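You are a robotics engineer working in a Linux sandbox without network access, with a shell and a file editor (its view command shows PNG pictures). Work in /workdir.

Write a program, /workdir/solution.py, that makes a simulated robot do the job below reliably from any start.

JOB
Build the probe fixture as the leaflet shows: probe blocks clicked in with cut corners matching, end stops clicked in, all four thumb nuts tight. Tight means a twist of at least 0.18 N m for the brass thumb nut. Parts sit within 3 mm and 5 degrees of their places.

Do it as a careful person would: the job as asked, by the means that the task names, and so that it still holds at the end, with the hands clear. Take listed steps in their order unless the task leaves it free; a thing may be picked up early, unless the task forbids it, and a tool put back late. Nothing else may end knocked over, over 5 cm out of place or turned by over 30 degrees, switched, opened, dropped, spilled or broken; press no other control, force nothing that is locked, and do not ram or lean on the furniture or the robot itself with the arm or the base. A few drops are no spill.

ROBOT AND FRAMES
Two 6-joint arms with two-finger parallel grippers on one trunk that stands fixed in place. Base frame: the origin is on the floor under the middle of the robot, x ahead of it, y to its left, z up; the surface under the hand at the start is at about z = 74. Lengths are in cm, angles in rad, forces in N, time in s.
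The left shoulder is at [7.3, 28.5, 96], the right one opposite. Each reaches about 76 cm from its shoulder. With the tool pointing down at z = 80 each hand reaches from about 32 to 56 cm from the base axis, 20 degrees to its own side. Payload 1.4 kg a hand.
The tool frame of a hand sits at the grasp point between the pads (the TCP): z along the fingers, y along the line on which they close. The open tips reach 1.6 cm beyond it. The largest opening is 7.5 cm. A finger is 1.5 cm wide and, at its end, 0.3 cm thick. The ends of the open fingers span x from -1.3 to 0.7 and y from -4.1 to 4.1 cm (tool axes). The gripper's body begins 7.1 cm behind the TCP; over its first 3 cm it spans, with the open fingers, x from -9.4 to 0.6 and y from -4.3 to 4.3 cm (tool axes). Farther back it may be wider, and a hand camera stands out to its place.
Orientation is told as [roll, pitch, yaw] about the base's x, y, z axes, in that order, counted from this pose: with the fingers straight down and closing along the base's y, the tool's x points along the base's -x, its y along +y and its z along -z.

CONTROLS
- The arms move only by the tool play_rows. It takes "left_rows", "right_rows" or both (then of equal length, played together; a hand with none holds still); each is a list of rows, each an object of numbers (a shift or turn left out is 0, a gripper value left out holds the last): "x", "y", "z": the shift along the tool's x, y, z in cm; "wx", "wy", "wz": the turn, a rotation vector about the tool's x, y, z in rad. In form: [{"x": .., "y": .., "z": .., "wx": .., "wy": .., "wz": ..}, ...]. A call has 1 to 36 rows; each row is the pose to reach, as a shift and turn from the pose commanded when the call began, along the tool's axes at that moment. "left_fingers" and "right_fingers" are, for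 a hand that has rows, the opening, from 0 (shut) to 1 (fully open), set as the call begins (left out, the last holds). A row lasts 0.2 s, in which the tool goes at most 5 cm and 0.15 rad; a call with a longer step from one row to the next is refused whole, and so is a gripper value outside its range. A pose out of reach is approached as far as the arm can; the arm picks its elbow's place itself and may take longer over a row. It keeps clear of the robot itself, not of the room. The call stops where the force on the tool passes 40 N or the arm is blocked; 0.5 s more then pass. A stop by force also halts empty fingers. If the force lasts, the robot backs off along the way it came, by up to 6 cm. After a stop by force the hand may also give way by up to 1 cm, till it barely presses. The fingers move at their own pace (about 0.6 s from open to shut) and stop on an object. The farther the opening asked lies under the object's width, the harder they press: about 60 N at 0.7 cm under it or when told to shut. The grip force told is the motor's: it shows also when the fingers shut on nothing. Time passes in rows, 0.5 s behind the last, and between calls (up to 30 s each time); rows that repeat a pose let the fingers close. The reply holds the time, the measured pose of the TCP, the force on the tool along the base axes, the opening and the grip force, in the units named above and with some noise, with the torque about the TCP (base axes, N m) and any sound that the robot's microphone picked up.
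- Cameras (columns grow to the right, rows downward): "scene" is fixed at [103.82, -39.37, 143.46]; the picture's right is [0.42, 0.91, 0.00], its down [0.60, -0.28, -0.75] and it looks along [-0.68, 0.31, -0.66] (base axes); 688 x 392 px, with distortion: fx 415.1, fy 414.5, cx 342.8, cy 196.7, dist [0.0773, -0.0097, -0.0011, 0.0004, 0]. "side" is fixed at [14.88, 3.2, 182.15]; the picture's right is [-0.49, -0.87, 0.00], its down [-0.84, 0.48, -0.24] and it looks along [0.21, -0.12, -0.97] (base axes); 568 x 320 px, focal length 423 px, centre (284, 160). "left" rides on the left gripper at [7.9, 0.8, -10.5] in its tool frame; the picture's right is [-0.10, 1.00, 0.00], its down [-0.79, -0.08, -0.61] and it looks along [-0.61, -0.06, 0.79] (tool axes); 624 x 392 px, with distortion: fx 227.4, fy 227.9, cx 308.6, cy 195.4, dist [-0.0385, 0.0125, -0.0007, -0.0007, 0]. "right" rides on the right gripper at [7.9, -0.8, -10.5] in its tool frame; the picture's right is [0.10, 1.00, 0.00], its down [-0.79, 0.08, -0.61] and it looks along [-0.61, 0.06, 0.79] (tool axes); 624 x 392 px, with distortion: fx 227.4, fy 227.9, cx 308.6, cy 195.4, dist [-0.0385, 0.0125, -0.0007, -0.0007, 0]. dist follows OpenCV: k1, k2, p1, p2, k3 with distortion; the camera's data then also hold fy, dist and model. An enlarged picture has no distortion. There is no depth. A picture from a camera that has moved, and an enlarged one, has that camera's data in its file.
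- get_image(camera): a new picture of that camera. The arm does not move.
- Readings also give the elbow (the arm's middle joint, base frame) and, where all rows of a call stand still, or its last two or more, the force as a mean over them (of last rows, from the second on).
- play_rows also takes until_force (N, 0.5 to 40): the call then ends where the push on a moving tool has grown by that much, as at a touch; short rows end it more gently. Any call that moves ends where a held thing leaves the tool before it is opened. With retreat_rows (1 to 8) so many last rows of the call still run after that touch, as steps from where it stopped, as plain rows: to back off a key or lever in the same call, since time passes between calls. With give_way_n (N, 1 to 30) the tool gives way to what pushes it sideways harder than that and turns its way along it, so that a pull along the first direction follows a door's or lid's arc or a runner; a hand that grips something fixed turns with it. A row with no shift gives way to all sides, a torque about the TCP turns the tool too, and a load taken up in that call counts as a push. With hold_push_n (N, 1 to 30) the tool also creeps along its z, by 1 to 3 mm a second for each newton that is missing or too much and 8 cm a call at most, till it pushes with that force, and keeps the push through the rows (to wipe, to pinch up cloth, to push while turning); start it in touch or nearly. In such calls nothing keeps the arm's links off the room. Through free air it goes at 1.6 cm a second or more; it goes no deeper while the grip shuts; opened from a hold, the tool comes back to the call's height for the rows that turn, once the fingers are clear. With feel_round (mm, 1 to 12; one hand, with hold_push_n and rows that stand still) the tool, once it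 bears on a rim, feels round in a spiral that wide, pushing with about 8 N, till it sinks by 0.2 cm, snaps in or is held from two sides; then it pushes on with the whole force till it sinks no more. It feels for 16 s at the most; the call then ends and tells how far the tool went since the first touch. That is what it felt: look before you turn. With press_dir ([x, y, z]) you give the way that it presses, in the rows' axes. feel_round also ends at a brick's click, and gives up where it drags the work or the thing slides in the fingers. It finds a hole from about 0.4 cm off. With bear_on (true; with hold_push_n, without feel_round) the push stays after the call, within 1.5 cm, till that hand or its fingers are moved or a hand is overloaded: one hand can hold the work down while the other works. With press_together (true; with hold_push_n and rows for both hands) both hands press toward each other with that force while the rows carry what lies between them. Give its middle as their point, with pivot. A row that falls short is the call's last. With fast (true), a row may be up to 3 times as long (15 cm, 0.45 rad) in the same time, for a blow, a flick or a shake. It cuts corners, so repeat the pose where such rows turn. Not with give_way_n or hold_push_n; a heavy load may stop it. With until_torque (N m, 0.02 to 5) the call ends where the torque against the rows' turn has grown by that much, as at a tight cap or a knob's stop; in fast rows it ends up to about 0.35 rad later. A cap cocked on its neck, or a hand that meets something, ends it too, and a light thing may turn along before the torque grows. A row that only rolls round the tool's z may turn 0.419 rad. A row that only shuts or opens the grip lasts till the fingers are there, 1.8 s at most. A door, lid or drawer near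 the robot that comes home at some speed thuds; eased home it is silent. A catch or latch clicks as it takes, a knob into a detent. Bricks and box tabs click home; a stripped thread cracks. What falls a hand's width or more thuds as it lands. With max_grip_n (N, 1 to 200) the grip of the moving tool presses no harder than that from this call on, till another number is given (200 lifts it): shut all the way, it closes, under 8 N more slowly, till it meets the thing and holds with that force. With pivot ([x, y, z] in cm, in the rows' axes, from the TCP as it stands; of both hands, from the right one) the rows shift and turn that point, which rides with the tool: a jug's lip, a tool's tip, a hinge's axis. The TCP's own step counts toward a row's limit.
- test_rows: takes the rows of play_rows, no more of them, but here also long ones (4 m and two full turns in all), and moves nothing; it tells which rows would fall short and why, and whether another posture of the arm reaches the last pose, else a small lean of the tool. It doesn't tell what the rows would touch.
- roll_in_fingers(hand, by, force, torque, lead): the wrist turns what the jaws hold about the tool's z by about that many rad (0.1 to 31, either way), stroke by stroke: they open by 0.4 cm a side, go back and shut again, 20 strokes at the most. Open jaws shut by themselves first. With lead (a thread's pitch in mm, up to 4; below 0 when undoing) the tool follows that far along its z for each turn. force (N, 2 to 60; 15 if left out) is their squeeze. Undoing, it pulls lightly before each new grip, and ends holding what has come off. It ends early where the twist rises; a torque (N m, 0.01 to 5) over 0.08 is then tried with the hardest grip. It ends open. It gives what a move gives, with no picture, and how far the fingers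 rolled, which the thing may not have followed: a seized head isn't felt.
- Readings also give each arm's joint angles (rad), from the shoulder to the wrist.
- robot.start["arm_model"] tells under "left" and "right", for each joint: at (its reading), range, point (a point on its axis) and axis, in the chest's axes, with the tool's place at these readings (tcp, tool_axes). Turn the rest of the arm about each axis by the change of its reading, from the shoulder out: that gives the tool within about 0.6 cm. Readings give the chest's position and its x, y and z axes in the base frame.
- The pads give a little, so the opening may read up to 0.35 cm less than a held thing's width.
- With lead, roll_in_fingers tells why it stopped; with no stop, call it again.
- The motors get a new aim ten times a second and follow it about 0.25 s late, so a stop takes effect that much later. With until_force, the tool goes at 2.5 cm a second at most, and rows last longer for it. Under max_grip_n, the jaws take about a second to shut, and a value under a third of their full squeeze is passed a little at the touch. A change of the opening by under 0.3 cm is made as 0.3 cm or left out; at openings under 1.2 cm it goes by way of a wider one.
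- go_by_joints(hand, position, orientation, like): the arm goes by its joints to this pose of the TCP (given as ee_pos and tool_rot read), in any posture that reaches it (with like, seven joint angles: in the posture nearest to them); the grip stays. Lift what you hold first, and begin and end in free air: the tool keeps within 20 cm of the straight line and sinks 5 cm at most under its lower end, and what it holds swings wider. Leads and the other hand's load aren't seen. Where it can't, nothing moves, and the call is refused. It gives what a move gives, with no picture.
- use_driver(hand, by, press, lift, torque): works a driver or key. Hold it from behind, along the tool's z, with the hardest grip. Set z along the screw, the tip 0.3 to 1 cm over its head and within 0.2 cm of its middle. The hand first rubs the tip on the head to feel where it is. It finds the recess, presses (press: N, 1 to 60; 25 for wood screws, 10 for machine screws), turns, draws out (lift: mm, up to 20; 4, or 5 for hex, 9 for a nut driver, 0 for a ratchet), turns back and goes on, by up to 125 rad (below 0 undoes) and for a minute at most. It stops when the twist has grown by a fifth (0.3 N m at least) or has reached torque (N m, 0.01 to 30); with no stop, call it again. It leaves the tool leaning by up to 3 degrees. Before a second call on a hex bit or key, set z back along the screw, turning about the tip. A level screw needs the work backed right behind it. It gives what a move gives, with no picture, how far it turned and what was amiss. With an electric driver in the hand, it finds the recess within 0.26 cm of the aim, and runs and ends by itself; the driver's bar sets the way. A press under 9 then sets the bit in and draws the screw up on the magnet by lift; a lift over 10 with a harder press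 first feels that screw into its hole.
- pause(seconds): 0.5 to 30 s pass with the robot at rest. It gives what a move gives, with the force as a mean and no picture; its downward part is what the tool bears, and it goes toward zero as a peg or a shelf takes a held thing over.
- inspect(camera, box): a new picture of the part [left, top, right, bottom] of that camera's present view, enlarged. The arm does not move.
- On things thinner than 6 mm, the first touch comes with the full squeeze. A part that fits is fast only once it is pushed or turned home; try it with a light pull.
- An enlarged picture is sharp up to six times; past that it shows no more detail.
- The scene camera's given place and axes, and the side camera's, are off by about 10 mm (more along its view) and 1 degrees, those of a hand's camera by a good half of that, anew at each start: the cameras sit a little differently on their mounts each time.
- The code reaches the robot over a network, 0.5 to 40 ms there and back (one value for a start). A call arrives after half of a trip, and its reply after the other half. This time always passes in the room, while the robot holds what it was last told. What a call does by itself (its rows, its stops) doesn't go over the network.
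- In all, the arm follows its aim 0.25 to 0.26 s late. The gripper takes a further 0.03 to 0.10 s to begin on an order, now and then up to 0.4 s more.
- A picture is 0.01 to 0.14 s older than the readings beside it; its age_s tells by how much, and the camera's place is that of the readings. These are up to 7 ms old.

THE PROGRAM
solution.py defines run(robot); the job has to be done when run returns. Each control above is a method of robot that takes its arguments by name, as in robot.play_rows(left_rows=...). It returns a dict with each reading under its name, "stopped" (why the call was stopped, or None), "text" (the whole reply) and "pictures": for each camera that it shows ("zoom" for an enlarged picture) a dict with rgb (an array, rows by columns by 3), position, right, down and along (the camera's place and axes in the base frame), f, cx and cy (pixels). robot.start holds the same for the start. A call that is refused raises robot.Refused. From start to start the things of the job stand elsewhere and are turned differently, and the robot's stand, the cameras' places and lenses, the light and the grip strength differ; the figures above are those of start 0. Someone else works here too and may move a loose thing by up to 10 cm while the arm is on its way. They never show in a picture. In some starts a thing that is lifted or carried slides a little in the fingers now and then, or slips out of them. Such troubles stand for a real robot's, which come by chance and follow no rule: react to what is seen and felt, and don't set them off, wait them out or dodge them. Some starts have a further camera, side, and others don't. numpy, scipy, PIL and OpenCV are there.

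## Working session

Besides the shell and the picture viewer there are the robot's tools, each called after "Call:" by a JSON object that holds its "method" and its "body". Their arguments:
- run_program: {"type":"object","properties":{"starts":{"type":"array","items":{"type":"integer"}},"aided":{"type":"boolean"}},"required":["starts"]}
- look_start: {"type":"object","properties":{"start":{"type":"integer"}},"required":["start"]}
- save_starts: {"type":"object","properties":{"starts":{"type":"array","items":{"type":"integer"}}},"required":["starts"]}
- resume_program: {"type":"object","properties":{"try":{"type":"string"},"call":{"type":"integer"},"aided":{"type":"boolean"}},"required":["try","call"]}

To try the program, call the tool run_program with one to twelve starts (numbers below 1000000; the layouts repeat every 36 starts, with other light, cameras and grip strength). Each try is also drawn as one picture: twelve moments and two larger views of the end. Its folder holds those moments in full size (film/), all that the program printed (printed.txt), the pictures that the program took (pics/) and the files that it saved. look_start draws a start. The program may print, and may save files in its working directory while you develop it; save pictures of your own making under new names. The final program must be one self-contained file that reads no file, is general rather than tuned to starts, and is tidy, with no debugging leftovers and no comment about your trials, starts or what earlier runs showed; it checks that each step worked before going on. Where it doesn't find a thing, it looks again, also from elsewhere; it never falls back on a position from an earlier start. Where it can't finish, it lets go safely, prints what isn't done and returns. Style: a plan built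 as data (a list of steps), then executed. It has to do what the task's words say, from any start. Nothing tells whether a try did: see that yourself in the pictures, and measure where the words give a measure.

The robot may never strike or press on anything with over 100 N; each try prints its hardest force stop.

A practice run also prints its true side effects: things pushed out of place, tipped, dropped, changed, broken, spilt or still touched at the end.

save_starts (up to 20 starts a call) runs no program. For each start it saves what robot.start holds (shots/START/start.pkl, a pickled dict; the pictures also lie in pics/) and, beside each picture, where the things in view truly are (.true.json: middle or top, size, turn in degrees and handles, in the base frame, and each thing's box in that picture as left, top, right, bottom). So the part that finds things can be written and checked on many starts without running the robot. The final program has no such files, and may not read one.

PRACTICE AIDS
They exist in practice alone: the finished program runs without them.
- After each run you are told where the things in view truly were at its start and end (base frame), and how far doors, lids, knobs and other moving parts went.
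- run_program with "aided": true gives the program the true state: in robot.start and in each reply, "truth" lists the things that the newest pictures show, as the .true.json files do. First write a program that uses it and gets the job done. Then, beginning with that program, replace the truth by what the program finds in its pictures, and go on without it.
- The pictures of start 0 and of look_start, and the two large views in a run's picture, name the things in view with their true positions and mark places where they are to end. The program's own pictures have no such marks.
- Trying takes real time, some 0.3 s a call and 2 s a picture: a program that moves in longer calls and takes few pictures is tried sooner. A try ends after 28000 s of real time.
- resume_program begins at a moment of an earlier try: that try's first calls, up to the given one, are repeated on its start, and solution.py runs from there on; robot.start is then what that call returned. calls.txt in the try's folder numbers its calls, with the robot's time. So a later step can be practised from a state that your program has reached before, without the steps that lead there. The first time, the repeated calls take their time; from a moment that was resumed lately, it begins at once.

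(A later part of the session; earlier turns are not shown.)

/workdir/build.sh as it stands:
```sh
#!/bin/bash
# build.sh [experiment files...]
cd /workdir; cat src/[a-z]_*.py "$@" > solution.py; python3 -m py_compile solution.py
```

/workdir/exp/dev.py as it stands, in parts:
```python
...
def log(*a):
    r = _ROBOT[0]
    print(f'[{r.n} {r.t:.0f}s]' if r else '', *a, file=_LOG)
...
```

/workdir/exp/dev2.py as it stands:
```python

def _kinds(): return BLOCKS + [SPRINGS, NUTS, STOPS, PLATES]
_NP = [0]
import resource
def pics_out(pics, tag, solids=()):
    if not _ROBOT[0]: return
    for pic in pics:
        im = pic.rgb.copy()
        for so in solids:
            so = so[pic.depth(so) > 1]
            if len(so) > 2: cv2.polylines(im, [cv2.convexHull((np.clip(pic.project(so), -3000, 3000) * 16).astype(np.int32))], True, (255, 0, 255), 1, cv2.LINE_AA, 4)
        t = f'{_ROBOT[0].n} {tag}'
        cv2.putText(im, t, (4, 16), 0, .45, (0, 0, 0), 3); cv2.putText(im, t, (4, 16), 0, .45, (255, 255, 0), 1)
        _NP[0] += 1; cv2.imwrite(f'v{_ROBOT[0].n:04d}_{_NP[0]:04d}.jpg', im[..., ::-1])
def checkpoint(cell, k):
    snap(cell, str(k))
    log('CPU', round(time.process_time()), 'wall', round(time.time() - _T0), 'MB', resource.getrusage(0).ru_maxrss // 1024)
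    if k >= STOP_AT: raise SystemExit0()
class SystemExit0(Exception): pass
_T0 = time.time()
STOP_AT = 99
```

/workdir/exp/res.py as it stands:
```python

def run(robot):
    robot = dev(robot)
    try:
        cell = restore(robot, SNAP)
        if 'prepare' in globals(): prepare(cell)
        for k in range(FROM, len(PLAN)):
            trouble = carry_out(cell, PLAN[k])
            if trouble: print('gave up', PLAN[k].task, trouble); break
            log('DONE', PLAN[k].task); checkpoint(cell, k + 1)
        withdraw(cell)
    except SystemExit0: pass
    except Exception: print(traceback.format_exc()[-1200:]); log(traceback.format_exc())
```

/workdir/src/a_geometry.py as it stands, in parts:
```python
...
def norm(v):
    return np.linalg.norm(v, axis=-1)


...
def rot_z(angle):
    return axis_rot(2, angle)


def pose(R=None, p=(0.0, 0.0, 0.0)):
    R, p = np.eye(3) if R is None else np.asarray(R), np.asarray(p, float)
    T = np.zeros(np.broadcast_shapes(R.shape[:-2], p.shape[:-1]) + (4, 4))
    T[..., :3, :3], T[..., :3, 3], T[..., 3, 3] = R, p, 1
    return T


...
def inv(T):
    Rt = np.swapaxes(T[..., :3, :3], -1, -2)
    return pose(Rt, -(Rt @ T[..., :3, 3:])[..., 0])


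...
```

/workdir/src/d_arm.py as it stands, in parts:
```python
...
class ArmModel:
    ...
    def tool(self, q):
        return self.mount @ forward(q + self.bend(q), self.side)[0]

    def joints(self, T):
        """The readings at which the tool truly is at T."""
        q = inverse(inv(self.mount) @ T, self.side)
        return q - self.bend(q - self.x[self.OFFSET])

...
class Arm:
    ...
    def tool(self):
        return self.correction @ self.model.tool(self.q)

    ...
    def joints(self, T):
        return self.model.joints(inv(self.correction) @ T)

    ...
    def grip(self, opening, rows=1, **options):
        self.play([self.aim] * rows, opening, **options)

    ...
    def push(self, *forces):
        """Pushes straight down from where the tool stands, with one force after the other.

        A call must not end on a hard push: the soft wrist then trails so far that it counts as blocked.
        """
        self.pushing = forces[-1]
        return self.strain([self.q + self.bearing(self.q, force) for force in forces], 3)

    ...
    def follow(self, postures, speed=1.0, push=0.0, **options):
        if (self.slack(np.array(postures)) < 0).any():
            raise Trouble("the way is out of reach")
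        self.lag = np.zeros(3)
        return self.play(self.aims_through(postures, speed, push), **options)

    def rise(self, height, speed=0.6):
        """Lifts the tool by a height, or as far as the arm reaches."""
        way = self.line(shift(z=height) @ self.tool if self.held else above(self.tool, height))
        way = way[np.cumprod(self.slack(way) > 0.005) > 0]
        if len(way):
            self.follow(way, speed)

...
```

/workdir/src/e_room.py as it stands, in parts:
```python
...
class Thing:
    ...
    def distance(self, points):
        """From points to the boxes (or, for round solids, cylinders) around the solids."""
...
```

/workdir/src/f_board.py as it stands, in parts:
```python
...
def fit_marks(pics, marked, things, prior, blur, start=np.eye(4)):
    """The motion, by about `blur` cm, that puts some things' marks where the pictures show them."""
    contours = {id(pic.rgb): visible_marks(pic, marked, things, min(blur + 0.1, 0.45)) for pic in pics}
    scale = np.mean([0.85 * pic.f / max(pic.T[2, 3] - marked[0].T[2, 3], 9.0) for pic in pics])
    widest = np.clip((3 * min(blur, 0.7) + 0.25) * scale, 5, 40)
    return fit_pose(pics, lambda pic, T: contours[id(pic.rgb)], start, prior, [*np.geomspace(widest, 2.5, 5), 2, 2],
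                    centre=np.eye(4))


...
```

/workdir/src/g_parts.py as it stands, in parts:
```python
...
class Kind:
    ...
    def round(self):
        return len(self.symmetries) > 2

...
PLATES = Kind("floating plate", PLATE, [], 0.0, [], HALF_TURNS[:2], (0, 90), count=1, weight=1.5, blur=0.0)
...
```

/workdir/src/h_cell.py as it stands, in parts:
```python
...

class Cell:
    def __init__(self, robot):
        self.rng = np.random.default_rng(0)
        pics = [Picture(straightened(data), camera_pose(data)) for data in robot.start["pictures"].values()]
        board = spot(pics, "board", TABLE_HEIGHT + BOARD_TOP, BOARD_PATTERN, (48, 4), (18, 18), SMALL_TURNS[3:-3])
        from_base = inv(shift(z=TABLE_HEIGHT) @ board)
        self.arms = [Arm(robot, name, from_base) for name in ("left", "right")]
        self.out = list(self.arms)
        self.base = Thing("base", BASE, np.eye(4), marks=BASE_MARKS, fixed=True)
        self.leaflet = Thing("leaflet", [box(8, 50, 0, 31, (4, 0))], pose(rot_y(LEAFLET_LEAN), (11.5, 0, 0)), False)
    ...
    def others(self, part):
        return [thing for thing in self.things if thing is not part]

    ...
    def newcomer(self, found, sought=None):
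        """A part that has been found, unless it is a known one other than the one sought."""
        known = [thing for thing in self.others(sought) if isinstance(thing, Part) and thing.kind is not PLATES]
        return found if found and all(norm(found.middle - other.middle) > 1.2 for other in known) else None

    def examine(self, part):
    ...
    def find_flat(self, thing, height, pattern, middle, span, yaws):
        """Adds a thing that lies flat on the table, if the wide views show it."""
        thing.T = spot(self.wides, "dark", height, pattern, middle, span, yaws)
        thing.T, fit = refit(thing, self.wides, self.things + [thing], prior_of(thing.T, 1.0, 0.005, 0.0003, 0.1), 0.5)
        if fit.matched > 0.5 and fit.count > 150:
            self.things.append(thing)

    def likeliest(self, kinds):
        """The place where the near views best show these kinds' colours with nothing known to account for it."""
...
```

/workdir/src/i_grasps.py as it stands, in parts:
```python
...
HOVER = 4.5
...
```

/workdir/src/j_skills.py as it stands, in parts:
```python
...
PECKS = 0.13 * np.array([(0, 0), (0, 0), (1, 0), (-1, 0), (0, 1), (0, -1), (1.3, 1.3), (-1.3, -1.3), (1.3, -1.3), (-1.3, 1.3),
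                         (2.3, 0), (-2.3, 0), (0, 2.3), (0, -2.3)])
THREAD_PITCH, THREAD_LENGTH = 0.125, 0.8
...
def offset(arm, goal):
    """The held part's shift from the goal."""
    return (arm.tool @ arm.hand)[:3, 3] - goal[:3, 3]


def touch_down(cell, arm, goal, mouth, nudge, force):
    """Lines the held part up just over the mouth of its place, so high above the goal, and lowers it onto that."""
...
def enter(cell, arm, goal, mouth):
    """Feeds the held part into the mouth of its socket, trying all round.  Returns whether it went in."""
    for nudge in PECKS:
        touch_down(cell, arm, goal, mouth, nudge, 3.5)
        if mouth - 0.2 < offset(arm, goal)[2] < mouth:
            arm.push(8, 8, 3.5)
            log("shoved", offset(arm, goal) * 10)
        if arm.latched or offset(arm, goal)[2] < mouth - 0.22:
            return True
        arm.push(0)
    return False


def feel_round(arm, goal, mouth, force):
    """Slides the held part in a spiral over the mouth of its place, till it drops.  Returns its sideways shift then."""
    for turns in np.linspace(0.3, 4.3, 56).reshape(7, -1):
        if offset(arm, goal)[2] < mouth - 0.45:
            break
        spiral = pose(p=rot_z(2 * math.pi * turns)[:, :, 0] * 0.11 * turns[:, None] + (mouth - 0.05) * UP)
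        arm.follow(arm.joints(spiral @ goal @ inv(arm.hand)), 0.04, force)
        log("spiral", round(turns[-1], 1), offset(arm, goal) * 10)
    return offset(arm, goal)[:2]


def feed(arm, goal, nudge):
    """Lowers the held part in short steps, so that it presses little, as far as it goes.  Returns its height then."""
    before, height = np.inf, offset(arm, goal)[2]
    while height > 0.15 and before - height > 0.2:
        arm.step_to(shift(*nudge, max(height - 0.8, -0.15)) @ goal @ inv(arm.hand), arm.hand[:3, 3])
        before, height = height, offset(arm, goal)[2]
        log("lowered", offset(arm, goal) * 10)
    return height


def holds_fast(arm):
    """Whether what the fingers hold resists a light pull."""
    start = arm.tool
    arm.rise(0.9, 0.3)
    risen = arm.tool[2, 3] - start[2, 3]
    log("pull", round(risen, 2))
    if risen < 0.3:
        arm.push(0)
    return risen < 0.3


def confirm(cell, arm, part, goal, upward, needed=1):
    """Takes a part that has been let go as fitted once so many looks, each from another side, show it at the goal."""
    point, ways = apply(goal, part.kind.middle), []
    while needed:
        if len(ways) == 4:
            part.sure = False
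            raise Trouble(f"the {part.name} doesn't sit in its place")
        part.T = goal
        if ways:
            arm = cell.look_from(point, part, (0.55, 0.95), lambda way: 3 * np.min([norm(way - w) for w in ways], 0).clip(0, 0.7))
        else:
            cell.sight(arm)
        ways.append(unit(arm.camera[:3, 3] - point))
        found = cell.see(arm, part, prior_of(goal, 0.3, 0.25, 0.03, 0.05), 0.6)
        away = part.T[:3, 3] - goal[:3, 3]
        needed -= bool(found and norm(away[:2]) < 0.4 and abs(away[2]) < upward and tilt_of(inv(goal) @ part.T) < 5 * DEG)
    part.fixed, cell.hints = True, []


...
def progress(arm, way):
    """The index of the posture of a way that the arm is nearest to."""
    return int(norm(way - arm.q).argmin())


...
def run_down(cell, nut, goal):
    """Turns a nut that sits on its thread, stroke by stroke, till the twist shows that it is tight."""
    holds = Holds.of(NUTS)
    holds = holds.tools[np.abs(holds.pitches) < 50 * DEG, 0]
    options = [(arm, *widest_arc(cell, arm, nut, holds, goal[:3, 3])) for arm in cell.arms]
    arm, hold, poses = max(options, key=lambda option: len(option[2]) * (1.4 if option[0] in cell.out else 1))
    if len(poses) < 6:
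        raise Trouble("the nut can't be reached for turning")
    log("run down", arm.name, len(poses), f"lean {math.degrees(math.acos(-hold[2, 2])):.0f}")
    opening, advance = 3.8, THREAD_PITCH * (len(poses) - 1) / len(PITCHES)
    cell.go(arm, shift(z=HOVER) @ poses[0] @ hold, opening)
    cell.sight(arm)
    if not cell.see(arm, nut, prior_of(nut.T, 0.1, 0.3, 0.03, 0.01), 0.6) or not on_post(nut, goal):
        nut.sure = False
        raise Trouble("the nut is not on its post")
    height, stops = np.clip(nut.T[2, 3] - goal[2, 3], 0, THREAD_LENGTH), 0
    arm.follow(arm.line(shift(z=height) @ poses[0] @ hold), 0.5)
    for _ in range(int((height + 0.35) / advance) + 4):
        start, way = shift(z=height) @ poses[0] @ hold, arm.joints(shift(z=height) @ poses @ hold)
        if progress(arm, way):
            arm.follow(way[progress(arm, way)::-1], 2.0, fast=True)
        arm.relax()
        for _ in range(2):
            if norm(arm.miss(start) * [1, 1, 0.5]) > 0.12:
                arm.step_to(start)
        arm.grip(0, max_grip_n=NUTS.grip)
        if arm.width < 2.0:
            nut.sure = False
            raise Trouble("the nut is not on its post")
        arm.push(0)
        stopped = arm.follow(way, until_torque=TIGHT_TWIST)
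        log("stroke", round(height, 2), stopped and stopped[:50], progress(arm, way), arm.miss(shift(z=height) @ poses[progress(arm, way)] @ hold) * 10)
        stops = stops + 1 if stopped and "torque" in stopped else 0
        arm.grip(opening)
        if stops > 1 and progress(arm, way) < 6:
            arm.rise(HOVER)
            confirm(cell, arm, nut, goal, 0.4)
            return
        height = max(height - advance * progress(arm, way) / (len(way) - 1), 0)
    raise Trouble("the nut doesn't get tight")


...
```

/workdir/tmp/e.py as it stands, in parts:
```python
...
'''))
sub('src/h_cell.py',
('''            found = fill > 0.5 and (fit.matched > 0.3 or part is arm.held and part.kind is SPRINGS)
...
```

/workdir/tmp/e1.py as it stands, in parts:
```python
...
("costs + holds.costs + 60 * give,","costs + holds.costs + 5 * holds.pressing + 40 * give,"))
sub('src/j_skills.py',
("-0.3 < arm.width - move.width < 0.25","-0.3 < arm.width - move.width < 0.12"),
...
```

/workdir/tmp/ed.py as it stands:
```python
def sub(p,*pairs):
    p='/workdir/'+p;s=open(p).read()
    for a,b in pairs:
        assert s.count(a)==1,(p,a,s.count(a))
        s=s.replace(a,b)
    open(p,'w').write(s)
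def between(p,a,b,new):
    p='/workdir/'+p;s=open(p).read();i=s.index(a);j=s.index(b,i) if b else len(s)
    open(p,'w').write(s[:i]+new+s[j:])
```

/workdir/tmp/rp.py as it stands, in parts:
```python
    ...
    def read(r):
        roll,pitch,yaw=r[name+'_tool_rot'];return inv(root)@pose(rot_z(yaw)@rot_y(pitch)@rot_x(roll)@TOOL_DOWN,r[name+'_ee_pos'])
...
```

```bash
cd /workdir && for r in 042_start159 042_start161 042_start167; do echo == $r; grep -nE "touched|lowered|spiral|DONE|TROUBLE|SNAP" runs/$r/log.txt | awk '/DONE click in the red/{f=1} f{print} /DONE lay/{exit}' | cut -c1-110 | head -90; done
```

```text
== 042_start159
206:[333 479s] DONE click in the red probe block
207:[333 479s] SNAP 4 call 333
226:[365 526s] touched [0. 0.] [-1.11  0.94 20.2 ]
227:[366 527s] lowered [-1.16 -0.14 12.24]
228:[367 528s] lowered [0.81 0.34 4.94]
229:[368 530s] lowered [0.81 0.39 0.29]
234:[377 536s] DONE put a spring on the far left post
235:[377 536s] SNAP 5 call 377
252:[408 584s] touched [0. 0.] [-0.37 -0.42 21.7 ]
253:[409 586s] lowered [0.18 0.18 9.74]
254:[410 588s] lowered [-0.11 -0.6   3.39]
255:[411 589s] lowered [-0.55 -0.97  0.48]
260:[420 597s] DONE put a spring on the far right post
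261:[420 597s] SNAP 6 call 420
279:[453 648s] touched [0. 0.] [-0.16 -0.44 28.17]
280:[454 649s] lowered [ 0.34  0.08 27.47]
284:[463 658s] touched [0. 0.] [ 1.27  0.45 28.22]
285:[464 660s] lowered [ 1.52  0.18 27.67]
289:[473 669s] touched [1.3 0. ] [ 3.12  0.38 28.26]
290:[474 670s] lowered [ 2.61  0.41 27.39]
294:[483 679s] touched [-1.3  0. ] [-0.98  1.29 22.56]
295:[484 681s] lowered [-0.92  0.16 17.67]
296:[485 682s] lowered [-0.91 -0.32 17.56]
300:[495 693s] touched [0.  1.3] [-0.75  0.08 28.37]
301:[496 694s] lowered [-0.33  0.75 27.66]
305:[505 703s] touched [ 0.  -1.3] [ 0.51 -0.42 28.32]
306:[506 705s] lowered [ 0.91 -1.31 27.63]
310:[515 714s] touched [1.69 1.69] [ 2.1   1.81 28.77]
311:[516 715s] lowered [ 2.54  1.6  28.04]
315:[526 726s] touched [-1.69 -1.69] [-1.7  -1.43 28.23]
316:[527 727s] lowered [-1.49 -1.9  27.23]
320:[536 736s] touched [ 1.69 -1.69] [ 3.33 -1.87 28.22]
321:[537 738s] lowered [ 3.36 -2.64 27.7 ]
325:[547 748s] touched [-1.69  1.69] [-1.78  1.87 23.12]
326:[548 750s] lowered [-1.11  1.7  17.92]
327:[549 751s] lowered [-0.99  1.71 17.51]
331:[558 760s] touched [2.99 0.  ] [ 3.72 -0.19 27.74]
332:[559 762s] lowered [ 3.54 -0.46 26.96]
336:[569 772s] touched [-2.99  0.  ] [-2.48  0.07 21.03]
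337:[570 774s] lowered [-1.23 -0.51 18.02]
338:[571 776s] lowered [-1.27 -0.74 17.67]
342:[581 786s] touched [0.   2.99] [ 0.54  2.66 28.71]
343:[582 788s] lowered [ 1.18  2.96 28.09]
347:[593 800s] touched [ 0.   -2.99] [ 2.37 -3.03 28.37]
348:[594 801s] lowered [ 1.81 -3.47 27.47]
349:[595 802s] TROUBLE put a spring on the near left post - the spring doesn't go over the posts
368:[641 875s] touched [0. 0.] [-0.5   0.32 25.36]
369:[642 877s] lowered [ 2.45  3.47 24.84]
373:[652 887s] touched [0. 0.] [ 1.24 -0.55 25.44]
374:[653 889s] lowered [ 2.35  2.7  24.3 ]
378:[662 898s] touched [1.3 0. ] [ 1.32  0.54 25.  ]
379:[663 899s] lowered [ 2.98  2.12 24.79]
383:[672 908s] touched [-1.3  0. ] [-0.43  0.95 24.64]
384:[673 910s] lowered [ 1.83  3.97 24.3 ]
388:[682 919s] touched [0.  1.3] [ 0.59  1.43 25.18]
389:[683 920s] lowered [ 3.03  3.45 25.34]
393:[692 930s] touched [ 0.  -1.3] [-0.47  0.61 24.91]
394:[693 931s] lowered [ 2.48  2.5  24.86]
398:[702 940s] touched [1.69 1.69] [ 2.51  1.96 24.56]
399:[703 942s] lowered [ 3.38  4.63 24.03]
403:[713 952s] touched [-1.69 -1.69] [-0.96 -2.5  24.64]
404:[714 954s] lowered [ 0.    0.55 24.63]
408:[724 964s] touched [ 1.69 -1.69] [ 1.83 -1.17 24.93]
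409:[725 966s] lowered [ 5.29  2.59 25.61]
413:[735 976s] touched [-1.69  1.69] [-1.3   1.62 24.66]
414:[736 978s] lowered [ 0.74  5.01 25.07]
418:[746 989s] touched [2.99 0.  ] [ 2.76 -0.46 23.34]
419:[747 990s] lowered [ 5.7   3.79 23.87]
423:[757 1001s] touched [-2.99  0.  ] [-2.33 -0.17 23.81]
424:[758 1002s] lowered [ 0.05  4.22 24.93]
428:[768 1013s] touched [0.   2.99] [-1.41  4.52 23.82]
429:[769 1015s] lowered [ 1.57  5.09 23.82]
433:[778 1024s] touched [ 0.   -2.99] [-0.7  -3.45 24.71]
434:[779 1025s] lowered [-0.78 -3.23 24.33]
435:[780 1026s] TROUBLE put a spring on the near left post - the spring doesn't go over the posts
453:[824 1097s] touched [0. 0.] [-0.09  0.06 28.29]
454:[825 1099s] lowered [ 0.23 -0.31 27.97]
458:[834 1108s] touched [0. 0.] [ 0.75 -1.68 28.6 ]
459:[835 1109s] lowered [ 0.99 -1.5  27.97]
463:[846 1121s] touched [1.3 0. ] [ 0.26 -0.7  28.39]
464:[847 1123s] lowered [ 0.67  0.09 27.6 ]
468:[856 1132s] touched [-1.3  0. ] [-0.23  0.13 28.22]
469:[857 1133s] lowered [-0.52 -0.71 27.83]
473:[866 1142s] touched [0.  1.3] [ 1.34  0.33 28.1 ]
474:[867 1144s] lowered [ 1.52  1.44 27.64]
478:[878 1156s] touched [ 0.  -1.3] [ 0.04 -1.34 27.89]
479:[879 1157s] lowered [ 0.18 -1.62 27.36]
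483:[888 1166s] touched [1.69 1.69] [ 2.63  0.83 28.29]
484:[889 1168s] lowered [ 3.03  1.32 27.69]
488:[899 1178s] touched [-1.69 -1.69] [-1.82 -0.61 27.87]
== 042_start161
190:[302 414s] DONE click in the red probe block
191:[302 414s] SNAP 4 call 302
210:[336 471s] touched [0. 0.] [-0.79  1.33 21.39]
211:[337 472s] lowered [-0.41  0.03 10.56]
212:[338 474s] lowered [ 0.82 -0.19  5.12]
213:[339 475s] lowered [-0.46  0.46 -1.58]
218:[348 482s] DONE put a spring on the far left post
219:[348 482s] SNAP 5 call 348
237:[382 528s] touched [0. 0.] [ 1.72  0.25 25.04]
238:[383 530s] lowered [ 1.35  1.21 17.61]
239:[384 531s] lowered [ 1.59  1.55 14.4 ]
240:[385 533s] lowered [ 1.43  1.88 11.7 ]
241:[386 534s] lowered [1.57 0.83 9.04]
242:[387 536s] lowered [2.1  0.3  6.56]
243:[388 538s] lowered [1.89 0.49 3.28]
244:[389 539s] lowered [1.79 0.69 3.18]
249:[398 546s] DONE put a spring on the far right post
250:[398 546s] SNAP 6 call 398
268:[433 607s] touched [0. 0.] [ 0.48 -0.43 22.12]
269:[434 608s] lowered [ 1.55 -0.81 16.47]
270:[435 610s] lowered [ 0.39 -0.17 10.25]
271:[436 611s] lowered [ 0.08 -0.62  2.61]
272:[437 613s] lowered [ 0.38  0.18 -1.72]
277:[446 619s] DONE put a spring on the near left post
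278:[446 619s] SNAP 7 call 446
295:[479 680s] touched [0. 0.] [-1.01 -0.65 22.56]
296:[480 681s] lowered [-0.41 -1.   10.39]
297:[481 683s] lowered [0.08 0.17 5.62]
298:[482 684s] lowered [-0.3   1.02  0.51]
303:[491 691s] DONE put a spring on the near right post
304:[491 691s] SNAP 8 call 491
328:[519 730s] touched [0. 0.] [ 2.36  0.21 14.38]
329:[520 732s] spiral 0.8 [ 1.68 -1.18 13.94]
330:[521 734s] spiral 1.4 [-0.91  0.38 10.37]
331:[522 735s] lowered [-0.23  0.22  4.22]
332:[523 737s] lowered [0.35 1.01 3.92]
348:[540 751s] TROUBLE lay the floating plate on the springs - the floating plate doesn't sit in its place
372:[566 781s] touched [0. 0.] [-1.41 -0.79  6.06]
373:[567 783s] lowered [0.03 0.44 0.16]
378:[572 787s] DONE lay the floating plate on the springs
== 042_start167
183:[272 381s] DONE click in the red probe block
184:[272 381s] SNAP 4 call 272
199:[295 422s] touched [0. 0.] [ 0.34 -0.65 21.66]
200:[296 424s] lowered [ 0.6   0.65 16.16]
201:[297 425s] lowered [ 0.75  0.59 11.67]
202:[298 427s] lowered [ 0.37 -0.2   4.29]
203:[299 428s] lowered [0.52 0.31 0.7 ]
208:[308 435s] DONE put a spring on the far left post
209:[308 435s] SNAP 5 call 308
226:[341 490s] touched [0. 0.] [ 1.21  0.22 22.08]
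227:[342 492s] lowered [ 1.04  1.25 21.78]
231:[352 502s] touched [0. 0.] [ 0.3  -0.4  21.59]
232:[353 504s] lowered [-0.28  0.08 14.9 ]
233:[354 505s] lowered [-0.02 -0.59 11.9 ]
234:[355 507s] lowered [-0.31 -0.19 11.7 ]
241:[368 518s] DONE put a spring on the far right post
242:[368 518s] SNAP 6 call 368
260:[404 576s] touched [0. 0.] [ 1.7   0.03 24.67]
261:[405 578s] lowered [ 1.55 -1.29 24.08]
265:[414 587s] touched [0. 0.] [-0.39 -0.12 22.43]
266:[415 588s] lowered [-0.27 -0.37 14.48]
267:[416 590s] lowered [0.25 0.28 6.43]
268:[417 591s] lowered [ 0.37  0.12 -1.32]
273:[426 600s] DONE put a spring on the near left post
274:[426 600s] SNAP 7 call 426
291:[460 654s] touched [0. 0.] [ 0.29  0.31 23.58]
292:[461 655s] lowered [ 0.73  0.41 23.28]
296:[470 664s] touched [0. 0.] [ 0.51  0.37 24.14]
297:[471 666s] lowered [ 0.25  0.81 23.64]
301:[480 674s] touched [1.3 0. ] [ 1.63  0.7  24.31]
302:[481 676s] lowered [ 1.85  0.94 23.81]
306:[491 686s] touched [-1.3  0. ] [-1.24  0.69 23.8 ]
307:[492 688s] lowered [-1.51  0.35 15.55]
308:[493 689s] lowered [-1.06  0.44 14.06]
312:[502 698s] touched [0.  1.3] [ 0.47  0.76 24.26]
313:[503 700s] lowered [-0.08  1.54 23.86]
317:[513 710s] touched [ 0.  -1.3] [-0.37 -0.92 23.79]
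318:[514 712s] lowered [-0.88 -1.7  15.84]
319:[515 713s] lowered [-0.63 -0.97 13.85]
323:[524 722s] touched [1.69 1.69] [ 1.24  2.1  24.34]
324:[525 724s] lowered [ 1.46  2.2  23.84]
328:[534 733s] touched [-1.69 -1.69] [-0.68 -1.31 23.65]
329:[535 734s] lowered [-2.05 -1.32 16.6 ]
330:[536 736s] lowered [-1.49 -1.33 14.01]
331:[537 737s] lowered [-1.39 -1.43 13.91]
335:[546 746s] touched [ 1.69 -1.69] [ 1.76 -1.97 23.79]
336:[547 748s] lowered [ 1.66 -1.58 23.39]
340:[557 758s] touched [-1.69  1.69] [-1.    1.43 23.79]
341:[558 760s] lowered [-1.39  2.17 23.38]
345:[568 770s] touched [2.99 0.  ] [ 3.62  0.65 24.58]
346:[569 771s] lowered [ 4.26  0.89 23.19]
350:[579 782s] touched [-2.99  0.  ] [-3.01 -0.11 22.21]
351:[580 783s] lowered [-3.02  0.54 14.55]
352:[581 785s] lowered [-2.43  0.19 13.46]
356:[590 794s] touched [0.   2.99] [ 0.76  3.07 23.97]
357:[591 795s] lowered [ 0.44  3.64 23.66]
361:[600 804s] touched [ 0.   -2.99] [ 0.33 -2.56 24.18]
362:[601 806s] lowered [ 0.32 -2.22 23.78]
363:[602 807s] TROUBLE put a spring on the near right post - the spring doesn't go over the posts
380:[643 871s] touched [0. 0.] [ 1.02  0.2  23.92]
381:[644 872s] lowered [ 0.92  0.55 23.51]
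385:[653 881s] touched [0. 0.] [-0.72 -1.52 21.6 ]
386:[654 883s] lowered [-0.05 -0.32 14.34]
387:[655 884s] lowered [-0.05 -0.22 13.64]
391:[664 893s] touched [1.3 0. ] [ 2.19  0.63 24.48]
392:[665 895s] lowered [ 2.31  0.8  23.98]
396:[676 907s] touched [-1.3  0. ] [-2.4   0.12 23.4 ]
397:[677 908s] lowered [-1.03  0.62 16.54]
398:[678 910s] lowered [-0.62  0.52 13.96]
399:[679 911s] lowered [ 0.01 -0.23 14.27]
403:[688 920s] touched [0.  1.3] [ 0.86  1.67 24.01]
404:[689 922s] lowered [ 1.01  1.91 23.51]
408:[698 931s] touched [ 0.  -1.3] [ 0.2  -1.06 23.79]
409:[699 932s] lowered [-0.14 -1.56 15.35]
410:[700 934s] lowered [-0.07 -0.79 13.55]
414:[710 944s] touched [1.69 1.69] [ 2.89  1.99 24.43]
415:[711 946s] lowered [ 2.43  2.14 23.73]
419:[721 956s] touched [-1.69 -1.69] [-1.36 -1.81 23.67]
420:[722 958s] lowered [-1.58 -1.31 16.11]
421:[723 959s] lowered [-1.81 -0.72 13.72]
422:[724 961s] lowered [-1.61 -0.91 13.63]
426:[733 970s] touched [ 1.69 -1.69] [ 1.68 -1.55 24.01]
427:[734 971s] lowered [ 1.88 -1.45 23.61]
431:[743 980s] touched [-1.69  1.69] [-0.84  0.78 24.01]
432:[744 982s] lowered [-1.77  0.95 20.82]
433:[745 983s] lowered [-1.5   0.73 14.17]
434:[746 985s] lowered [-1.5   0.93 13.97]
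438:[755 994s] touched [2.99 0.  ] [ 2.95  0.95 24.53]
439:[756 995s] lowered [ 3.24  1.   24.13]
443:[766 1006s] touched [-2.99  0.  ] [-1.95  0.11 24.08]
```

```bash
cd /workdir && sed -n 1,30p src/a_geometry.py; sed -n 100,177p src/a_geometry.py; cat tmp/ed.py; grep -E "identify spring|refit floating" runs/042_start172/log.txt | cut -c1-170 | head -40
```

```text
"""Builds the probe fixture: probe blocks, springs, floating plate, thumb nuts, end stops.

All work is done in the frame of the fixture's base board: origin on the table under the board's
middle, x away from the robot, y to its left, z up; lengths in cm.  Each arm calibrates itself
against the board with its hand camera, finds the parts by fitting their shapes to pictures, and
plans grasps (with regrasps on the table where needed) against a height map of the workplace.
"""
import contextlib
import copy
import functools
import itertools
import math
import re
from dataclasses import dataclass, field, replace

import cv2
import numpy as np
from scipy.spatial import ConvexHull
from scipy.spatial.transform import Rotation

cv2.setNumThreads(1)

# ---------------------------------------------------------------- geometry

UP = np.array([0.0, 0.0, 1.0])
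TOOL_DOWN = np.diag([-1.0, 1.0, -1.0])
DEG = math.pi / 180


class Trouble(Exception):
    return pose(rot(x[3:]), x[:3])


def six(T):
    """The shift and rotation vector of a pose."""
    return np.r_[T[:3, 3], rotvec(T[:3, :3])]


def about(point, R):
    """The motion that turns by R about a point."""
    return pose(R, point - (R @ np.asarray(point, float)))


def turn_between(a, b):
    """The smallest rotation that takes direction a to direction b."""
    a, b = unit(a), unit(b)
    return rot(unit(np.cross(a, b)) * math.acos(np.clip(a @ b, -1, 1)))


def tilt_of(T):
    return math.acos(np.clip(T[2, 2], -1, 1))


def yaw_of(T):
    return math.atan2(T[1, 0], T[0, 0])


def box(size_x, size_y, z0, z1, at=(0.0, 0.0)):
    corners = ((-1, -1), (1, -1), (1, 1), (-1, 1))
    return np.array([[at[0] + a * size_x / 2, at[1] + b * size_y / 2, z] for z in (z0, z1) for a, b in corners])


def keyed(size_x, size_y, cut, z0, z1, at=(0.0, 0.0)):
    """A box whose two upright edges on the +x side are cut off."""
    x, y = size_x / 2, size_y / 2
    return np.array([[at[0] + a, at[1] + side * b, z] for z in (z0, z1) for side in (-1, 1)
                     for a, b in ((-x, y), (x - cut, y), (x, y - cut))])


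def ring(radius, z, at=(0.0, 0.0), n=32):
    t = np.arange(n) * 2 * math.pi / n
    return np.c_[at[0] + radius * np.cos(t), at[1] + radius * np.sin(t), np.full(n, z)]


def cylinder(radius, z0, z1, at=(0.0, 0.0), n=32):
    return np.r_[ring(radius, z0, at, n), ring(radius, z1, at, n)]


class Hull:
    """The planes, sharp edges and evenly spread surface points of a convex solid."""
    known = {}

    @classmethod
    def of(cls, solid):
        key = solid.tobytes()
        return cls.known.get(key) or cls.known.setdefault(key, cls(solid))

    def __init__(self, solid):
        hull = ConvexHull(solid)
        self.planes = np.unique(hull.equations.round(6), axis=0)
        i, k = np.nonzero(((hull.equations[:, None, :3] * hull.equations[hull.neighbors, :3]).sum(-1) < 0.5)
                          & (hull.neighbors > np.arange(len(hull.neighbors))[:, None]))
        self.edges = solid[np.stack([hull.simplices[i, (k + 1) % 3], hull.simplices[i, (k + 2) % 3]], 1)]
        self.sides = np.stack([hull.equations[i], hull.equations[hull.neighbors[i, k]]], 1)
        a, b, c = np.swapaxes(solid[hull.simplices], 0, 1)
        areas = np.cumsum(norm(np.cross(b - a, c - a))) / 2
        n = np.arange(1500)
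        facet = np.searchsorted(areas, (n + 0.5) / len(n) * areas[-1])
        u, v = np.sqrt(n * 0.7548777 % 1)[:, None], (n * 0.5698403 % 1)[:, None]
        self.points = (1 - u) * a[facet] + u * (1 - v) * b[facet] + u * v * c[facet]
        self.normals = hull.equations[facet, :3] * areas[-1] / len(n)

    def hides(self, eye, points, grow=-0.015):
        """Whether the solid lies between the eye and each of the points."""
        a = points @ self.planes[:, :3].T + self.planes[:, 3] - grow
        b = self.planes[:, :3] @ eye + self.planes[:, 3] - grow
        t = a / np.where(a == b, 1e-9, a - b)
        return np.where(a > 0, np.where(b > 0, 2, t), 0).max(-1) < np.where((a <= 0) & (b > 0), t, 1).min(-1)
def sub(p,*pairs):
    p='/workdir/'+p;s=open(p).read()
    for a,b in pairs:
        assert s.count(a)==1,(p,a,s.count(a))
        s=s.replace(a,b)
    open(p,'w').write(s)
def between(p,a,b,new):
    p='/workdir/'+p;s=open(p).read();i=s.index(a);j=s.index(b,i) if b else len(s)
    open(p,'w').write(s[:i]+new+s[j:])
[84 113s] refit floating plate 0.44 565 [ 1.8  33.67 -0.   -0.   -0.   92.16]
[84 113s] identify spring 1 [ 6.33 36.72  1.12] up [0.04 0.63 0.77] yaw -123 m 0.45 fill 0.88 score 4.0 gap -0.33
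[92 141s] identify spring 2 [ 6.32 36.51  1.12] up [-0.03  0.7   0.71] yaw 166 m 0.23 fill 0.63 score 2.7 gap -0.29
[92 141s] identify spring 1 [ -3.74 -19.65   2.15] up [-0.  0.  1.] yaw 3 m 0.67 fill 0.87 score 6.2 gap 0.15
[92 141s] identify spring 1 [ 6.73 30.09  1.02] up [0.07 0.65 0.76] yaw -125 m 0.45 fill 0.92 score 3.6 gap -0.42
[100 148s] identify spring 2 [ 6.9  30.    0.67] up [0. 1. 0.] yaw 86 m 0.22 fill 0.59 score 3.5 gap -0.03
[100 148s] identify spring 1 [ 26.42 -29.88   0.16] up [ 0.  1. -0.] yaw 106 m 0.70 fill 0.76 score 5.5 gap -0.54
[100 148s] identify spring 2 [ -1.31 -44.01   1.19] up [-0.  0.  1.] yaw 0 m 0.53 fill 0.75 score 5.9 gap -0.11
[100 148s] identify spring 1 [-3.91 29.6   1.54] up [-0.03  0.75  0.66] yaw -164 m 0.47 fill 0.62 score 3.6 gap 0.16
[108 155s] identify spring 2 [-3.36 29.72  0.89] up [0.58 0.6  0.55] yaw -151 m 0.38 fill 0.70 score 3.8 gap -0.42
[112 159s] refit floating plate 0.5 778 [ 1.9  33.42  0.    0.   -0.01 92.06]
[300 425s] identify spring 2 [-3.22 29.9   1.06] up [0.08 0.75 0.66] yaw 10 m 0.31 fill 0.83 score 4.1 gap -0.31
[333 488s] identify spring 2 [ -3.81 -19.52   1.91] up [-0.  0.  1.] yaw 0 m 0.49 fill 0.88 score 7.1 gap -0.09
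[391 590s] identify spring 2 [ 25.55 -30.     0.83] up [ 0. -0.  1.] yaw -2 m 0.74 fill 0.90 score 8.2 gap -0.47
[437 647s] identify spring 2 [ -1.37 -43.56   1.03] up [ 0. -0.  1.] yaw 2 m 0.55 fill 0.85 score 6.9 gap -0.27
[453 683s] identify spring 2 [-8.98 53.19  0.45] up [-0.  1. -0.] yaw 44 m 0.14 fill 0.64 score 3.3 gap -0.25
[459 689s] identify spring 1 [-8.47 53.21  1.1 ] up [-0.06  0.64  0.77] yaw -177 m 0.38 fill 0.83 score 3.5 gap -0.34
[467 696s] identify spring 2 [-8.63 53.16  0.78] up [ 0.  1. -0.] yaw 122 m 0.24 fill 0.65 score 4.1 gap 0.08
[467 696s] identify spring 1 [-15.08  53.29   1.14] up [0.03 0.65 0.76] yaw 179 m 0.26 fill 0.88 score 3.1 gap -0.30
[475 704s] identify spring 2 [-15.46  53.1    0.97] up [0.55 0.57 0.61] yaw -29 m 0.35 fill 0.75 score 4.2 gap -0.38
[483 711s] identify spring 2 [-15.5   53.35   0.84] up [0.59 0.51 0.62] yaw 13 m 0.35 fill 0.85 score 4.6 gap -0.52
[503 742s] identify spring 2 [-15.75  53.49   0.71] up [0.62 0.58 0.53] yaw 72 m 0.18 fill 0.49 score 0.8 gap -0.57
[509 748s] identify spring 1 [-15.75  52.83   1.4 ] up [ 0.  1. -0.] yaw 91 m 0.45 fill 0.86 score 3.9 gap 0.70
[517 756s] identify spring 2 [-15.41  53.03   1.04] up [0.61 0.58 0.54] yaw 82 m 0.27 fill 0.73 score 3.7 gap -0.25
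[517 756s] identify spring 1 [-8.91 52.77  1.08] up [-0.06  0.75  0.65] yaw -71 m 0.44 fill 0.84 score 4.1 gap -0.30
[525 762s] identify spring 2 [-8.99 53.35  1.22] up [-0.06  0.68  0.73] yaw -11 m 0.40 fill 0.85 score 5.2 gap -0.21
[533 770s] identify spring 2 [-8.85 53.19  0.72] up [0.57 0.56 0.59] yaw -14 m 0.43 fill 0.76 score 4.0 gap -0.61
[547 794s] identify spring 2 [-8.79 53.19  0.89] up [0.56 0.61 0.56] yaw -27 m 0.33 fill 0.76 score 3.9 gap -0.42
[570 838s] identify spring 2 [ -1.37 -43.56   1.3 ] up [0. 0. 1.] yaw 0 m 0.00 fill 0.00 score -2.2 gap 0.00
```

```bash
cd /workdir && grep -n "class Thing" -A42 src/e_room.py; cat tmp/pl.py
```

```text
6:class Thing:
7-    """Something in the workplace: convex solids in its own frame, and that frame's pose."""
8-    name: str
9-    solids: list
10-    T: np.ndarray = None
11-    solid: bool = True      # False for a zone that is merely kept clear of
12-    marks: list = ()        # shapes, with their channels and contour options, by which a camera finds it
13-    fixed: bool = False     # whether it is where it is to stay
14-
15-    def placed(self):
16-        return [apply(self.T, solid) for solid in self.solids]
17-
18-    def hides(self, eye, points, grow=-0.015):
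19-        """Whether it lies between the eye and each of the points."""
20-        back = inv(self.T)
21-        return np.any([Hull.of(solid).hides(apply(back, eye), apply(back, points), grow) for solid in self.solids], 0)
22-
23-    def distance(self, points):
24-        """From points to the boxes (or, for round solids, cylinders) around the solids."""
25-        local, least = apply(inv(self.T), points), np.inf
26-        for solid in self.solids:
27-            low, high = solid.min(0), solid.max(0)
28-            half, p = (high - low) / 2, np.abs(local - (low + high) / 2)
29-            if len(solid) > 24:
30-                p = np.stack([norm(p[..., :2]) - half[0], p[..., 2] - half[2]], -1)
31-            else:
32-                p = p - half
33-            least = np.minimum(least, norm(np.maximum(p, 0)) + np.minimum(p.max(-1), 0))
34-        return least
35-
36-
37-def clearance(things, tools, width, load=None, cap=2.5, table=True):
38-    """Least gap between the things and the gripper (with a load's points) at each of the tool poses."""
39-    if tools.size > 16 * 500:
40-        flat = tools.reshape(-1, 4, 4)
41-        return np.concatenate([clearance(things, flat[k:k + 500], width, load, cap, table)
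42-                               for k in range(0, len(flat), 500)]).reshape(tools.shape[:-2])
43-    points, radii = gripper_points(width)
44-    if load is not None:
45-        points, radii = np.r_[points, load], np.r_[radii, np.zeros(len(load))]
46-    world = apply(tools.reshape(-1, 4, 4), points)
47-    bottoms = world[..., 2] - radii
48-    gaps = np.minimum(bottoms, cap) if table else np.full(bottoms.shape, cap)
exec(open('/workdir/lib.py').read())
def log(*a):pass
import functools as ft
_fp=fit_pose
for run in sys.argv[1:]:
    cell=restore('/workdir/runs/'+run+'/snap_0.pkl')
    true=cell.parts(PLATES)[0]; things=[t for t in cell.things if not isinstance(t,Part)]
    out=[]
    for play in (1e-3,2.0):
        fit_pose=ft.partial(_fp,play=play)
        for T in (true.T, shift(4,-5,0)@true.T@pose(rot_z(0.5)), shift(-3,-40,0)@true.T, shift(-3,22,0)@true.T):
            th=Part(PLATES.name,PLATE,marks=PLATE_MARKS,kind=PLATES,T=T)
            T2,fit=refit(th,cell.wides,things+[th],prior_of(T,1.0,0.005,0.0003,0.1),0.5)
            out.append(f'{fit.matched:.2f}/{fit.count}')
        out.append('|')
    print(run,len(cell.wides),*out)
    if run.endswith('172'):
        ims=[label(draw(p.rgb.copy(),p,true.placed()),k) for k,p in enumerate(cell.wides) if p.inside(p.project(true.T[:3,3]))]
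        save(tile(ims[:9],3,0.8))
```

```bash
cd /workdir && python3 - <<'E'
exec(open('tmp/ed.py').read())
sub('src/f_board.py',('''[*np.geomspace(widest, 2.5, 5), 2, 2],
                    centre=np.eye(4))''','''[*np.geomspace(widest, 2.5, 5), 2, 2],
                    centre=np.eye(4), play=2.0 if len(pics) > 1 else 1e-3)'''))
sub('src/h_cell.py',
('''        known = [thing for thing in self.others(sought) if isinstance(thing, Part) and thing.kind is not PLATES]
        return found if found and all(norm(found.middle - other.middle) > 1.2 for other in known) else None
''','''        return found if found and not any(mistaken(found, other) for other in self.others(sought)) else None
'''),
('''class Cell:
''','''def mistaken(found, known):
    """Whether what was taken for a part is just a known part, or a piece of the plate."""
    if not (isinstance(found, Part) and isinstance(known, Part)):
        return False
    return known.distance(found.middle) < 0.25 if known.kind is PLATES else norm(found.middle - known.middle) < 1.2


class Cell:
'''),
('''            self.things.append(thing)

    def likeliest''','''            self.things = [other for other in self.things if not mistaken(other, thing)] + [thing]

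    def likeliest'''))
between('src/j_skills.py','def feel_round','def feed','''def feel_round(arm, goal, middle, force):
    """Slides the held part in a spiral over what it rests on.  Returns its sideways shift once it drops, if it does."""
    height = offset(arm, goal)[2]
    for turns in np.linspace(0.3, 4.8, 72).reshape(9, -1):
        spiral = pose(p=rot_z(2 * math.pi * turns)[:, :, 0] * 0.16 * turns[:, None] + [*middle, height - 0.1])
        arm.follow(arm.joints(spiral @ goal @ inv(arm.hand)), 0.05, force)
        log("spiral", round(turns[-1], 1), offset(arm, goal) * 10)
        if offset(arm, goal)[2] < height - 0.25:
            return offset(arm, goal)[:2]
    return None


''')
between('src/j_skills.py','def holds_fast','def confirm','''def work_down(arm, goal, mouth, nudge, force):
    """Works the held part over the tops and the shoulders of the posts.  Returns whether it got well onto them."""
    for _ in range(4):
        if nudge is not None and feed(arm, goal, nudge) > mouth / 6:
            nudge = feel_round(arm, goal, nudge, force)
        else:
            break
    return offset(arm, goal)[2] < mouth / 2


def holds_fast(arm):
    """Whether what the fingers hold resists a light pull."""
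    start = arm.tool
    arm.rise(0.9, 0.3)
    fast = arm.tool[2, 3] - start[2, 3] < 0.21
    log("pull", round(arm.tool[2, 3] - start[2, 3], 2))
    if fast:
        arm.push(0)
    return fast


''')
sub('src/j_skills.py',
('''    for nudge in PECKS:
        touch_down(cell, arm, goal, mouth, nudge, 1.0 + kind.weight)
        if kind is PLATES:
            nudge = feel_round(arm, goal, mouth, 1.0 + kind.weight)
        if feed(arm, goal, nudge) < mouth / 2:
            break
''','''    for nudge in PECKS[1:6]:
        touch_down(cell, arm, goal, mouth, nudge, 1.0 + kind.weight)
        if work_down(arm, goal, mouth, nudge, max(2.0, 1.0 + kind.weight)):
            break
'''))
E
grep -h "^\[.*pull" runs/04[12]*/log.txt | awk '{print $NF}' | sort -n | uniq -c | tr '\n' ';'; echo; grep -n "stroke" runs/042_start161/log.txt | cut -c1-150 | tail -42
```

```text
      1 -0.03;      2 -0.01;      2 0.0;      5 0.01;      1 0.02;      5 0.03;      6 0.04;      8 0.05;      3 0.06;      7 0.07;     12 0.08;     10 0.09;      7 0.1;      3 0.11;      7 0.12;      5 0.13;      5 0.14;      1 0.15;      2 0.16;      1 0.18;      1 0.24;      1 0.34;      1 0.37;      1 0.44;      1 0.45;      2 0.46;      2 0.47;      3 0.48;      1 0.49;      4 0.51;      3 0.52;      3 0.53;      4 0.54;      1 0.55;      2 0.56;      1 0.59;      2 0.6;      4 0.61;      2 0.62;      2 0.63;      2 0.64;      4 0.66;      2 0.67;      2 0.68;      1 0.69;      1 0.7;      2 0.72;      1 0.73;      1 0.76;      1 0.78;      1 0.79;      1 0.81;      1 0.85;      1 0.88;      1 0.89;      1 0.91;      1 0.93;      1 0.96;
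454:[832 1300s] stroke 0.36 None 13 [ 0.64 -0.56  2.44]
455:[840 1315s] stroke 0.33 None 13 [ 0.76  0.95 -2.11]
456:[847 1327s] stroke 0.29 None 13 [ 0.54  0.1  -0.89]
457:[854 1341s] stroke 0.26 None 13 [0.87 0.06 0.34]
458:[860 1352s] stroke 0.22 None 13 [ 0.17 -0.65 -0.31]
459:[867 1365s] stroke 0.19 None 13 [ 0.67 -0.63  1.21]
460:[875 1379s] stroke 0.16 None 13 [ 0.72  0.86 -2.4 ]
462:[882 1390s] stroke 0.12 stopped in row 10 (left hand): the torque grew by  6 [ 2.02 -0.94 -1.24]
464:[889 1399s] stroke 0.11 stopped in row 4 (left hand): the torque grew by t 2 [ 1.83  0.34 -0.47]
483:[919 1446s] first stroke [-9.07  0.03  8.09]
490:[931 1468s] first stroke [0.38 3.18 5.89]
495:[947 1498s] stroke 0.8 None 31 [0.45 1.82 0.07]
496:[954 1518s] stroke 0.72 None 31 [ 1.39  2.71 -1.38]
497:[961 1537s] stroke 0.64 None 31 [ 1.01  1.93 -0.88]
498:[968 1557s] stroke 0.56 None 31 [ 1.62  3.12 -1.58]
499:[975 1577s] stroke 0.48 None 31 [ 1.43  2.75 -1.06]
500:[982 1596s] stroke 0.4 None 31 [ 1.14  2.02 -1.09]
501:[989 1615s] stroke 0.32 None 31 [ 1.33  2.35 -1.42]
502:[996 1634s] stroke 0.23 None 31 [ 0.54  2.01 -0.97]
504:[1004 1651s] stroke 0.15 stopped in row 17 (left hand): the torque grew by  11 [-1.14  0.15  0.42]
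506:[1013 1670s] stroke 0.13 stopped in row 24 (left hand): the torque grew by  16 [ 2.12 -0.38 -0.61]
507:[1021 1693s] stroke 0.08 None 31 [0.01 1.35 0.16]
509:[1028 1704s] stroke 0.0 stopped in row 3 (left hand): the torque grew by t 0 [ 0.12  0.22 -1.16]
510:[1034 1718s] stroke 0.0 None 31 [-0.    1.24 -0.52]
512:[1041 1730s] stroke 0 stopped in row 3 (left hand): the torque grew by t 0 [ 0.23 -0.11 -1.55]
513:[1047 1745s] stroke 0.0 None 31 [-0.38  0.28 -0.6 ]
515:[1055 1757s] stroke 0 stopped in row 3 (left hand): the torque grew by t 0 [-0.16 -1.6  -1.12]
516:[1061 1772s] stroke 0.0 None 31 [ 0.13  1.17 -0.71]
518:[1068 1783s] stroke 0 stopped in row 3 (left hand): the torque grew by t 0 [ 0.15  0.66 -0.8 ]
524:[1081 1795s] stroke 0.25 stopped in row 3 (left hand): the torque grew by t 1 [-0.13 -0.14  1.09]
526:[1090 1805s] stroke 0.25 stopped in row 3 (left hand): the torque grew by t 0 [-0.23  1.99 -0.87]
552:[1129 1867s] first stroke [-1.93  1.63  7.78]
557:[1146 1898s] stroke 0.8 None 30 [-1.04 -1.2   0.17]
558:[1154 1919s] stroke 0.72 None 30 [-1.53  0.41 -0.63]
559:[1162 1941s] stroke 0.64 None 30 [-1.23 -0.32 -2.36]
560:[1170 1963s] stroke 0.57 None 30 [-1.33 -0.53 -1.62]
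561:[1178 1983s] stroke 0.49 None 30 [-1.84 -0.52 -1.12]
562:[1186 2003s] stroke 0.41 None 30 [-1.42 -0.53 -1.03]
563:[1194 2026s] stroke 0.33 None 30 [-1.74 -1.07 -1.93]
564:[1203 2050s] stroke 0.25 None 30 [-1.31 -0.87 -3.  ]
566:[1212 2071s] stroke 0.18 stopped in row 34 (right hand): the torque grew by 23 [ 1.7  -2.45 -0.94]
568:[1220 2084s] stroke 0.12 stopped in row 7 (right hand): the torque grew by  3 [-1.7   0.92  0.41]
```

```bash
cd /workdir && python3 - <<'E'
exec(open('tmp/ed.py').read())
sub('src/j_skills.py',
('''    height, stops = np.clip(nut.T[2, 3] - goal[2, 3], 0, THREAD_LENGTH), 0
''','''    height, resisted, stalled = np.clip(nut.T[2, 3] - goal[2, 3], 0, THREAD_LENGTH), False, False
'''),
('''        stops = stops + 1 if stopped and "torque" in stopped else 0
        arm.grip(opening)
        if stops > 1 and progress(arm, way) < 6:
            arm.rise(HOVER)
            confirm(cell, arm, nut, goal, 0.4)
            return
''','''        foreseen, resisted = resisted or stalled, "torque" in (stopped or "")
        arm.grip(opening)
        if resisted and progress(arm, way) < 6:
            if foreseen:
                arm.rise(HOVER)
                confirm(cell, arm, nut, goal, 0.4)
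                return
            stalled = height < 0.1
'''),
('''    """Turns a nut that sits on its thread, stroke by stroke, till the twist shows that it is tight."""''',
'''    """Turns a nut that sits on its thread, stroke by stroke, till the twist has twice shown that it is tight."""'''),
('''        if nudge is not None and feed(arm, goal, nudge) > mouth / 6:
            nudge = feel_round(arm, goal, nudge, force)
        else:
            break
''','''        if nudge is None or feed(arm, goal, nudge) < mouth / 6:
            break
        nudge = feel_round(arm, goal, nudge, force)
'''))
E
cat > exp/r1.py <<'E'

CASES=[('042_start159/snap_6.pkl',6,7),('042_start167/snap_7.pkl',7,9),('042_start161/snap_8.pkl',8,9)]
ATTEMPTS=2
SNAP,FROM,STOP_AT=CASES[1]
E
./build.sh exp/dev.py exp/dev2.py exp/r1.py exp/res.py
```

```text
(no output)
```

Call:
{"method": "resume_program", "body": {"try": "runs/042_start167", "call": 426}}

```text
start 167: the program ran to its end; ended at 715 s after 84 calls; force stops 0; side effects: none; picture: runs/043_start167/film.png
truly, at the start (base frame, cm): white floating plate middle [35.0, 34.7, 75.3], turned -157.0 degrees; steel spring middle [26.7, 9.1, 75.3], turned 22.0 degrees; steel spring middle [42.2, -37.4, 75.3], turned -90.0 degrees; steel spring middle [35.3, -39.5, 75.3], turned 134.0 degrees; steel spring middle [25.7, -14.7, 75.3], turned 133.0 degrees; red probe block middle [48.7, -21.8, 76.3], turned -91.0 degrees; yellow probe block middle [22.4, 6.9, 75.5], turned 111.0 degrees; blue probe block middle [48.7, -16.3, 76.3], turned -91.0 degrees; green probe block middle [32.4, -28.6, 76.2], turned -167.0 degrees; brass thumb nut middle [21.8, 13.0, 75.0], turned 104.0 degrees; orange end stop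 middle [44.0, -8.1, 75.3], turned 117.0 degrees; brass thumb nut middle [34.6, -14.9, 75.7], turned 170.0 degrees; orange end stop middle [42.9, -16.2, 75.8], turned -91.0 degrees; brass thumb nut middle [30.5, -22.9, 75.7], turned 77.0 degrees; orange end stop middle [42.9, -21.7, 75.8], turned -91.0 degrees; brass thumb nut middle [20.7, -31.7, 75.0], turned -105.0 degrees
truly, at the end (base frame, cm): white floating plate middle [40.0, 8.1, 79.7], turned 90.0 degrees; steel spring middle [45.7, -1.2, 77.1], turned -94.0 degrees; steel spring middle [45.8, 17.3, 77.1], turned -2.0 degrees; steel spring middle [34.3, -1.3, 77.1], turned 135.0 degrees; steel spring middle [34.2, 17.2, 77.1], turned 168.0 degrees; red probe block middle [43.3, 10.0, 77.4], turned -90.0 degrees; yellow probe block middle [43.3, 6.1, 77.4], turned -90.0 degrees; blue probe block middle [36.7, 10.0, 77.4], turned -90.0 degrees; green probe block middle [36.7, 6.1, 77.4], turned -90.0 degrees; brass thumb nut middle [21.8, 13.0, 75.0], turned 104.0 degrees; orange end stop middle [44.0, -8.1, 75.3], turned 117.0 degrees; brass thumb nut middle [34.6, -14.9, 75.7], turned 170.0 degrees; orange end stop middle [42.9, -16.2, 75.8], turned -91.0 degrees; brass thumb nut middle [30.5, -22.9, 75.7], turned 77.0 degrees; orange end stop middle [42.9, -21.7, 75.8], turned -91.0 degrees; brass thumb nut middle [20.7, -31.7, 75.0], turned -105.0 degrees
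```

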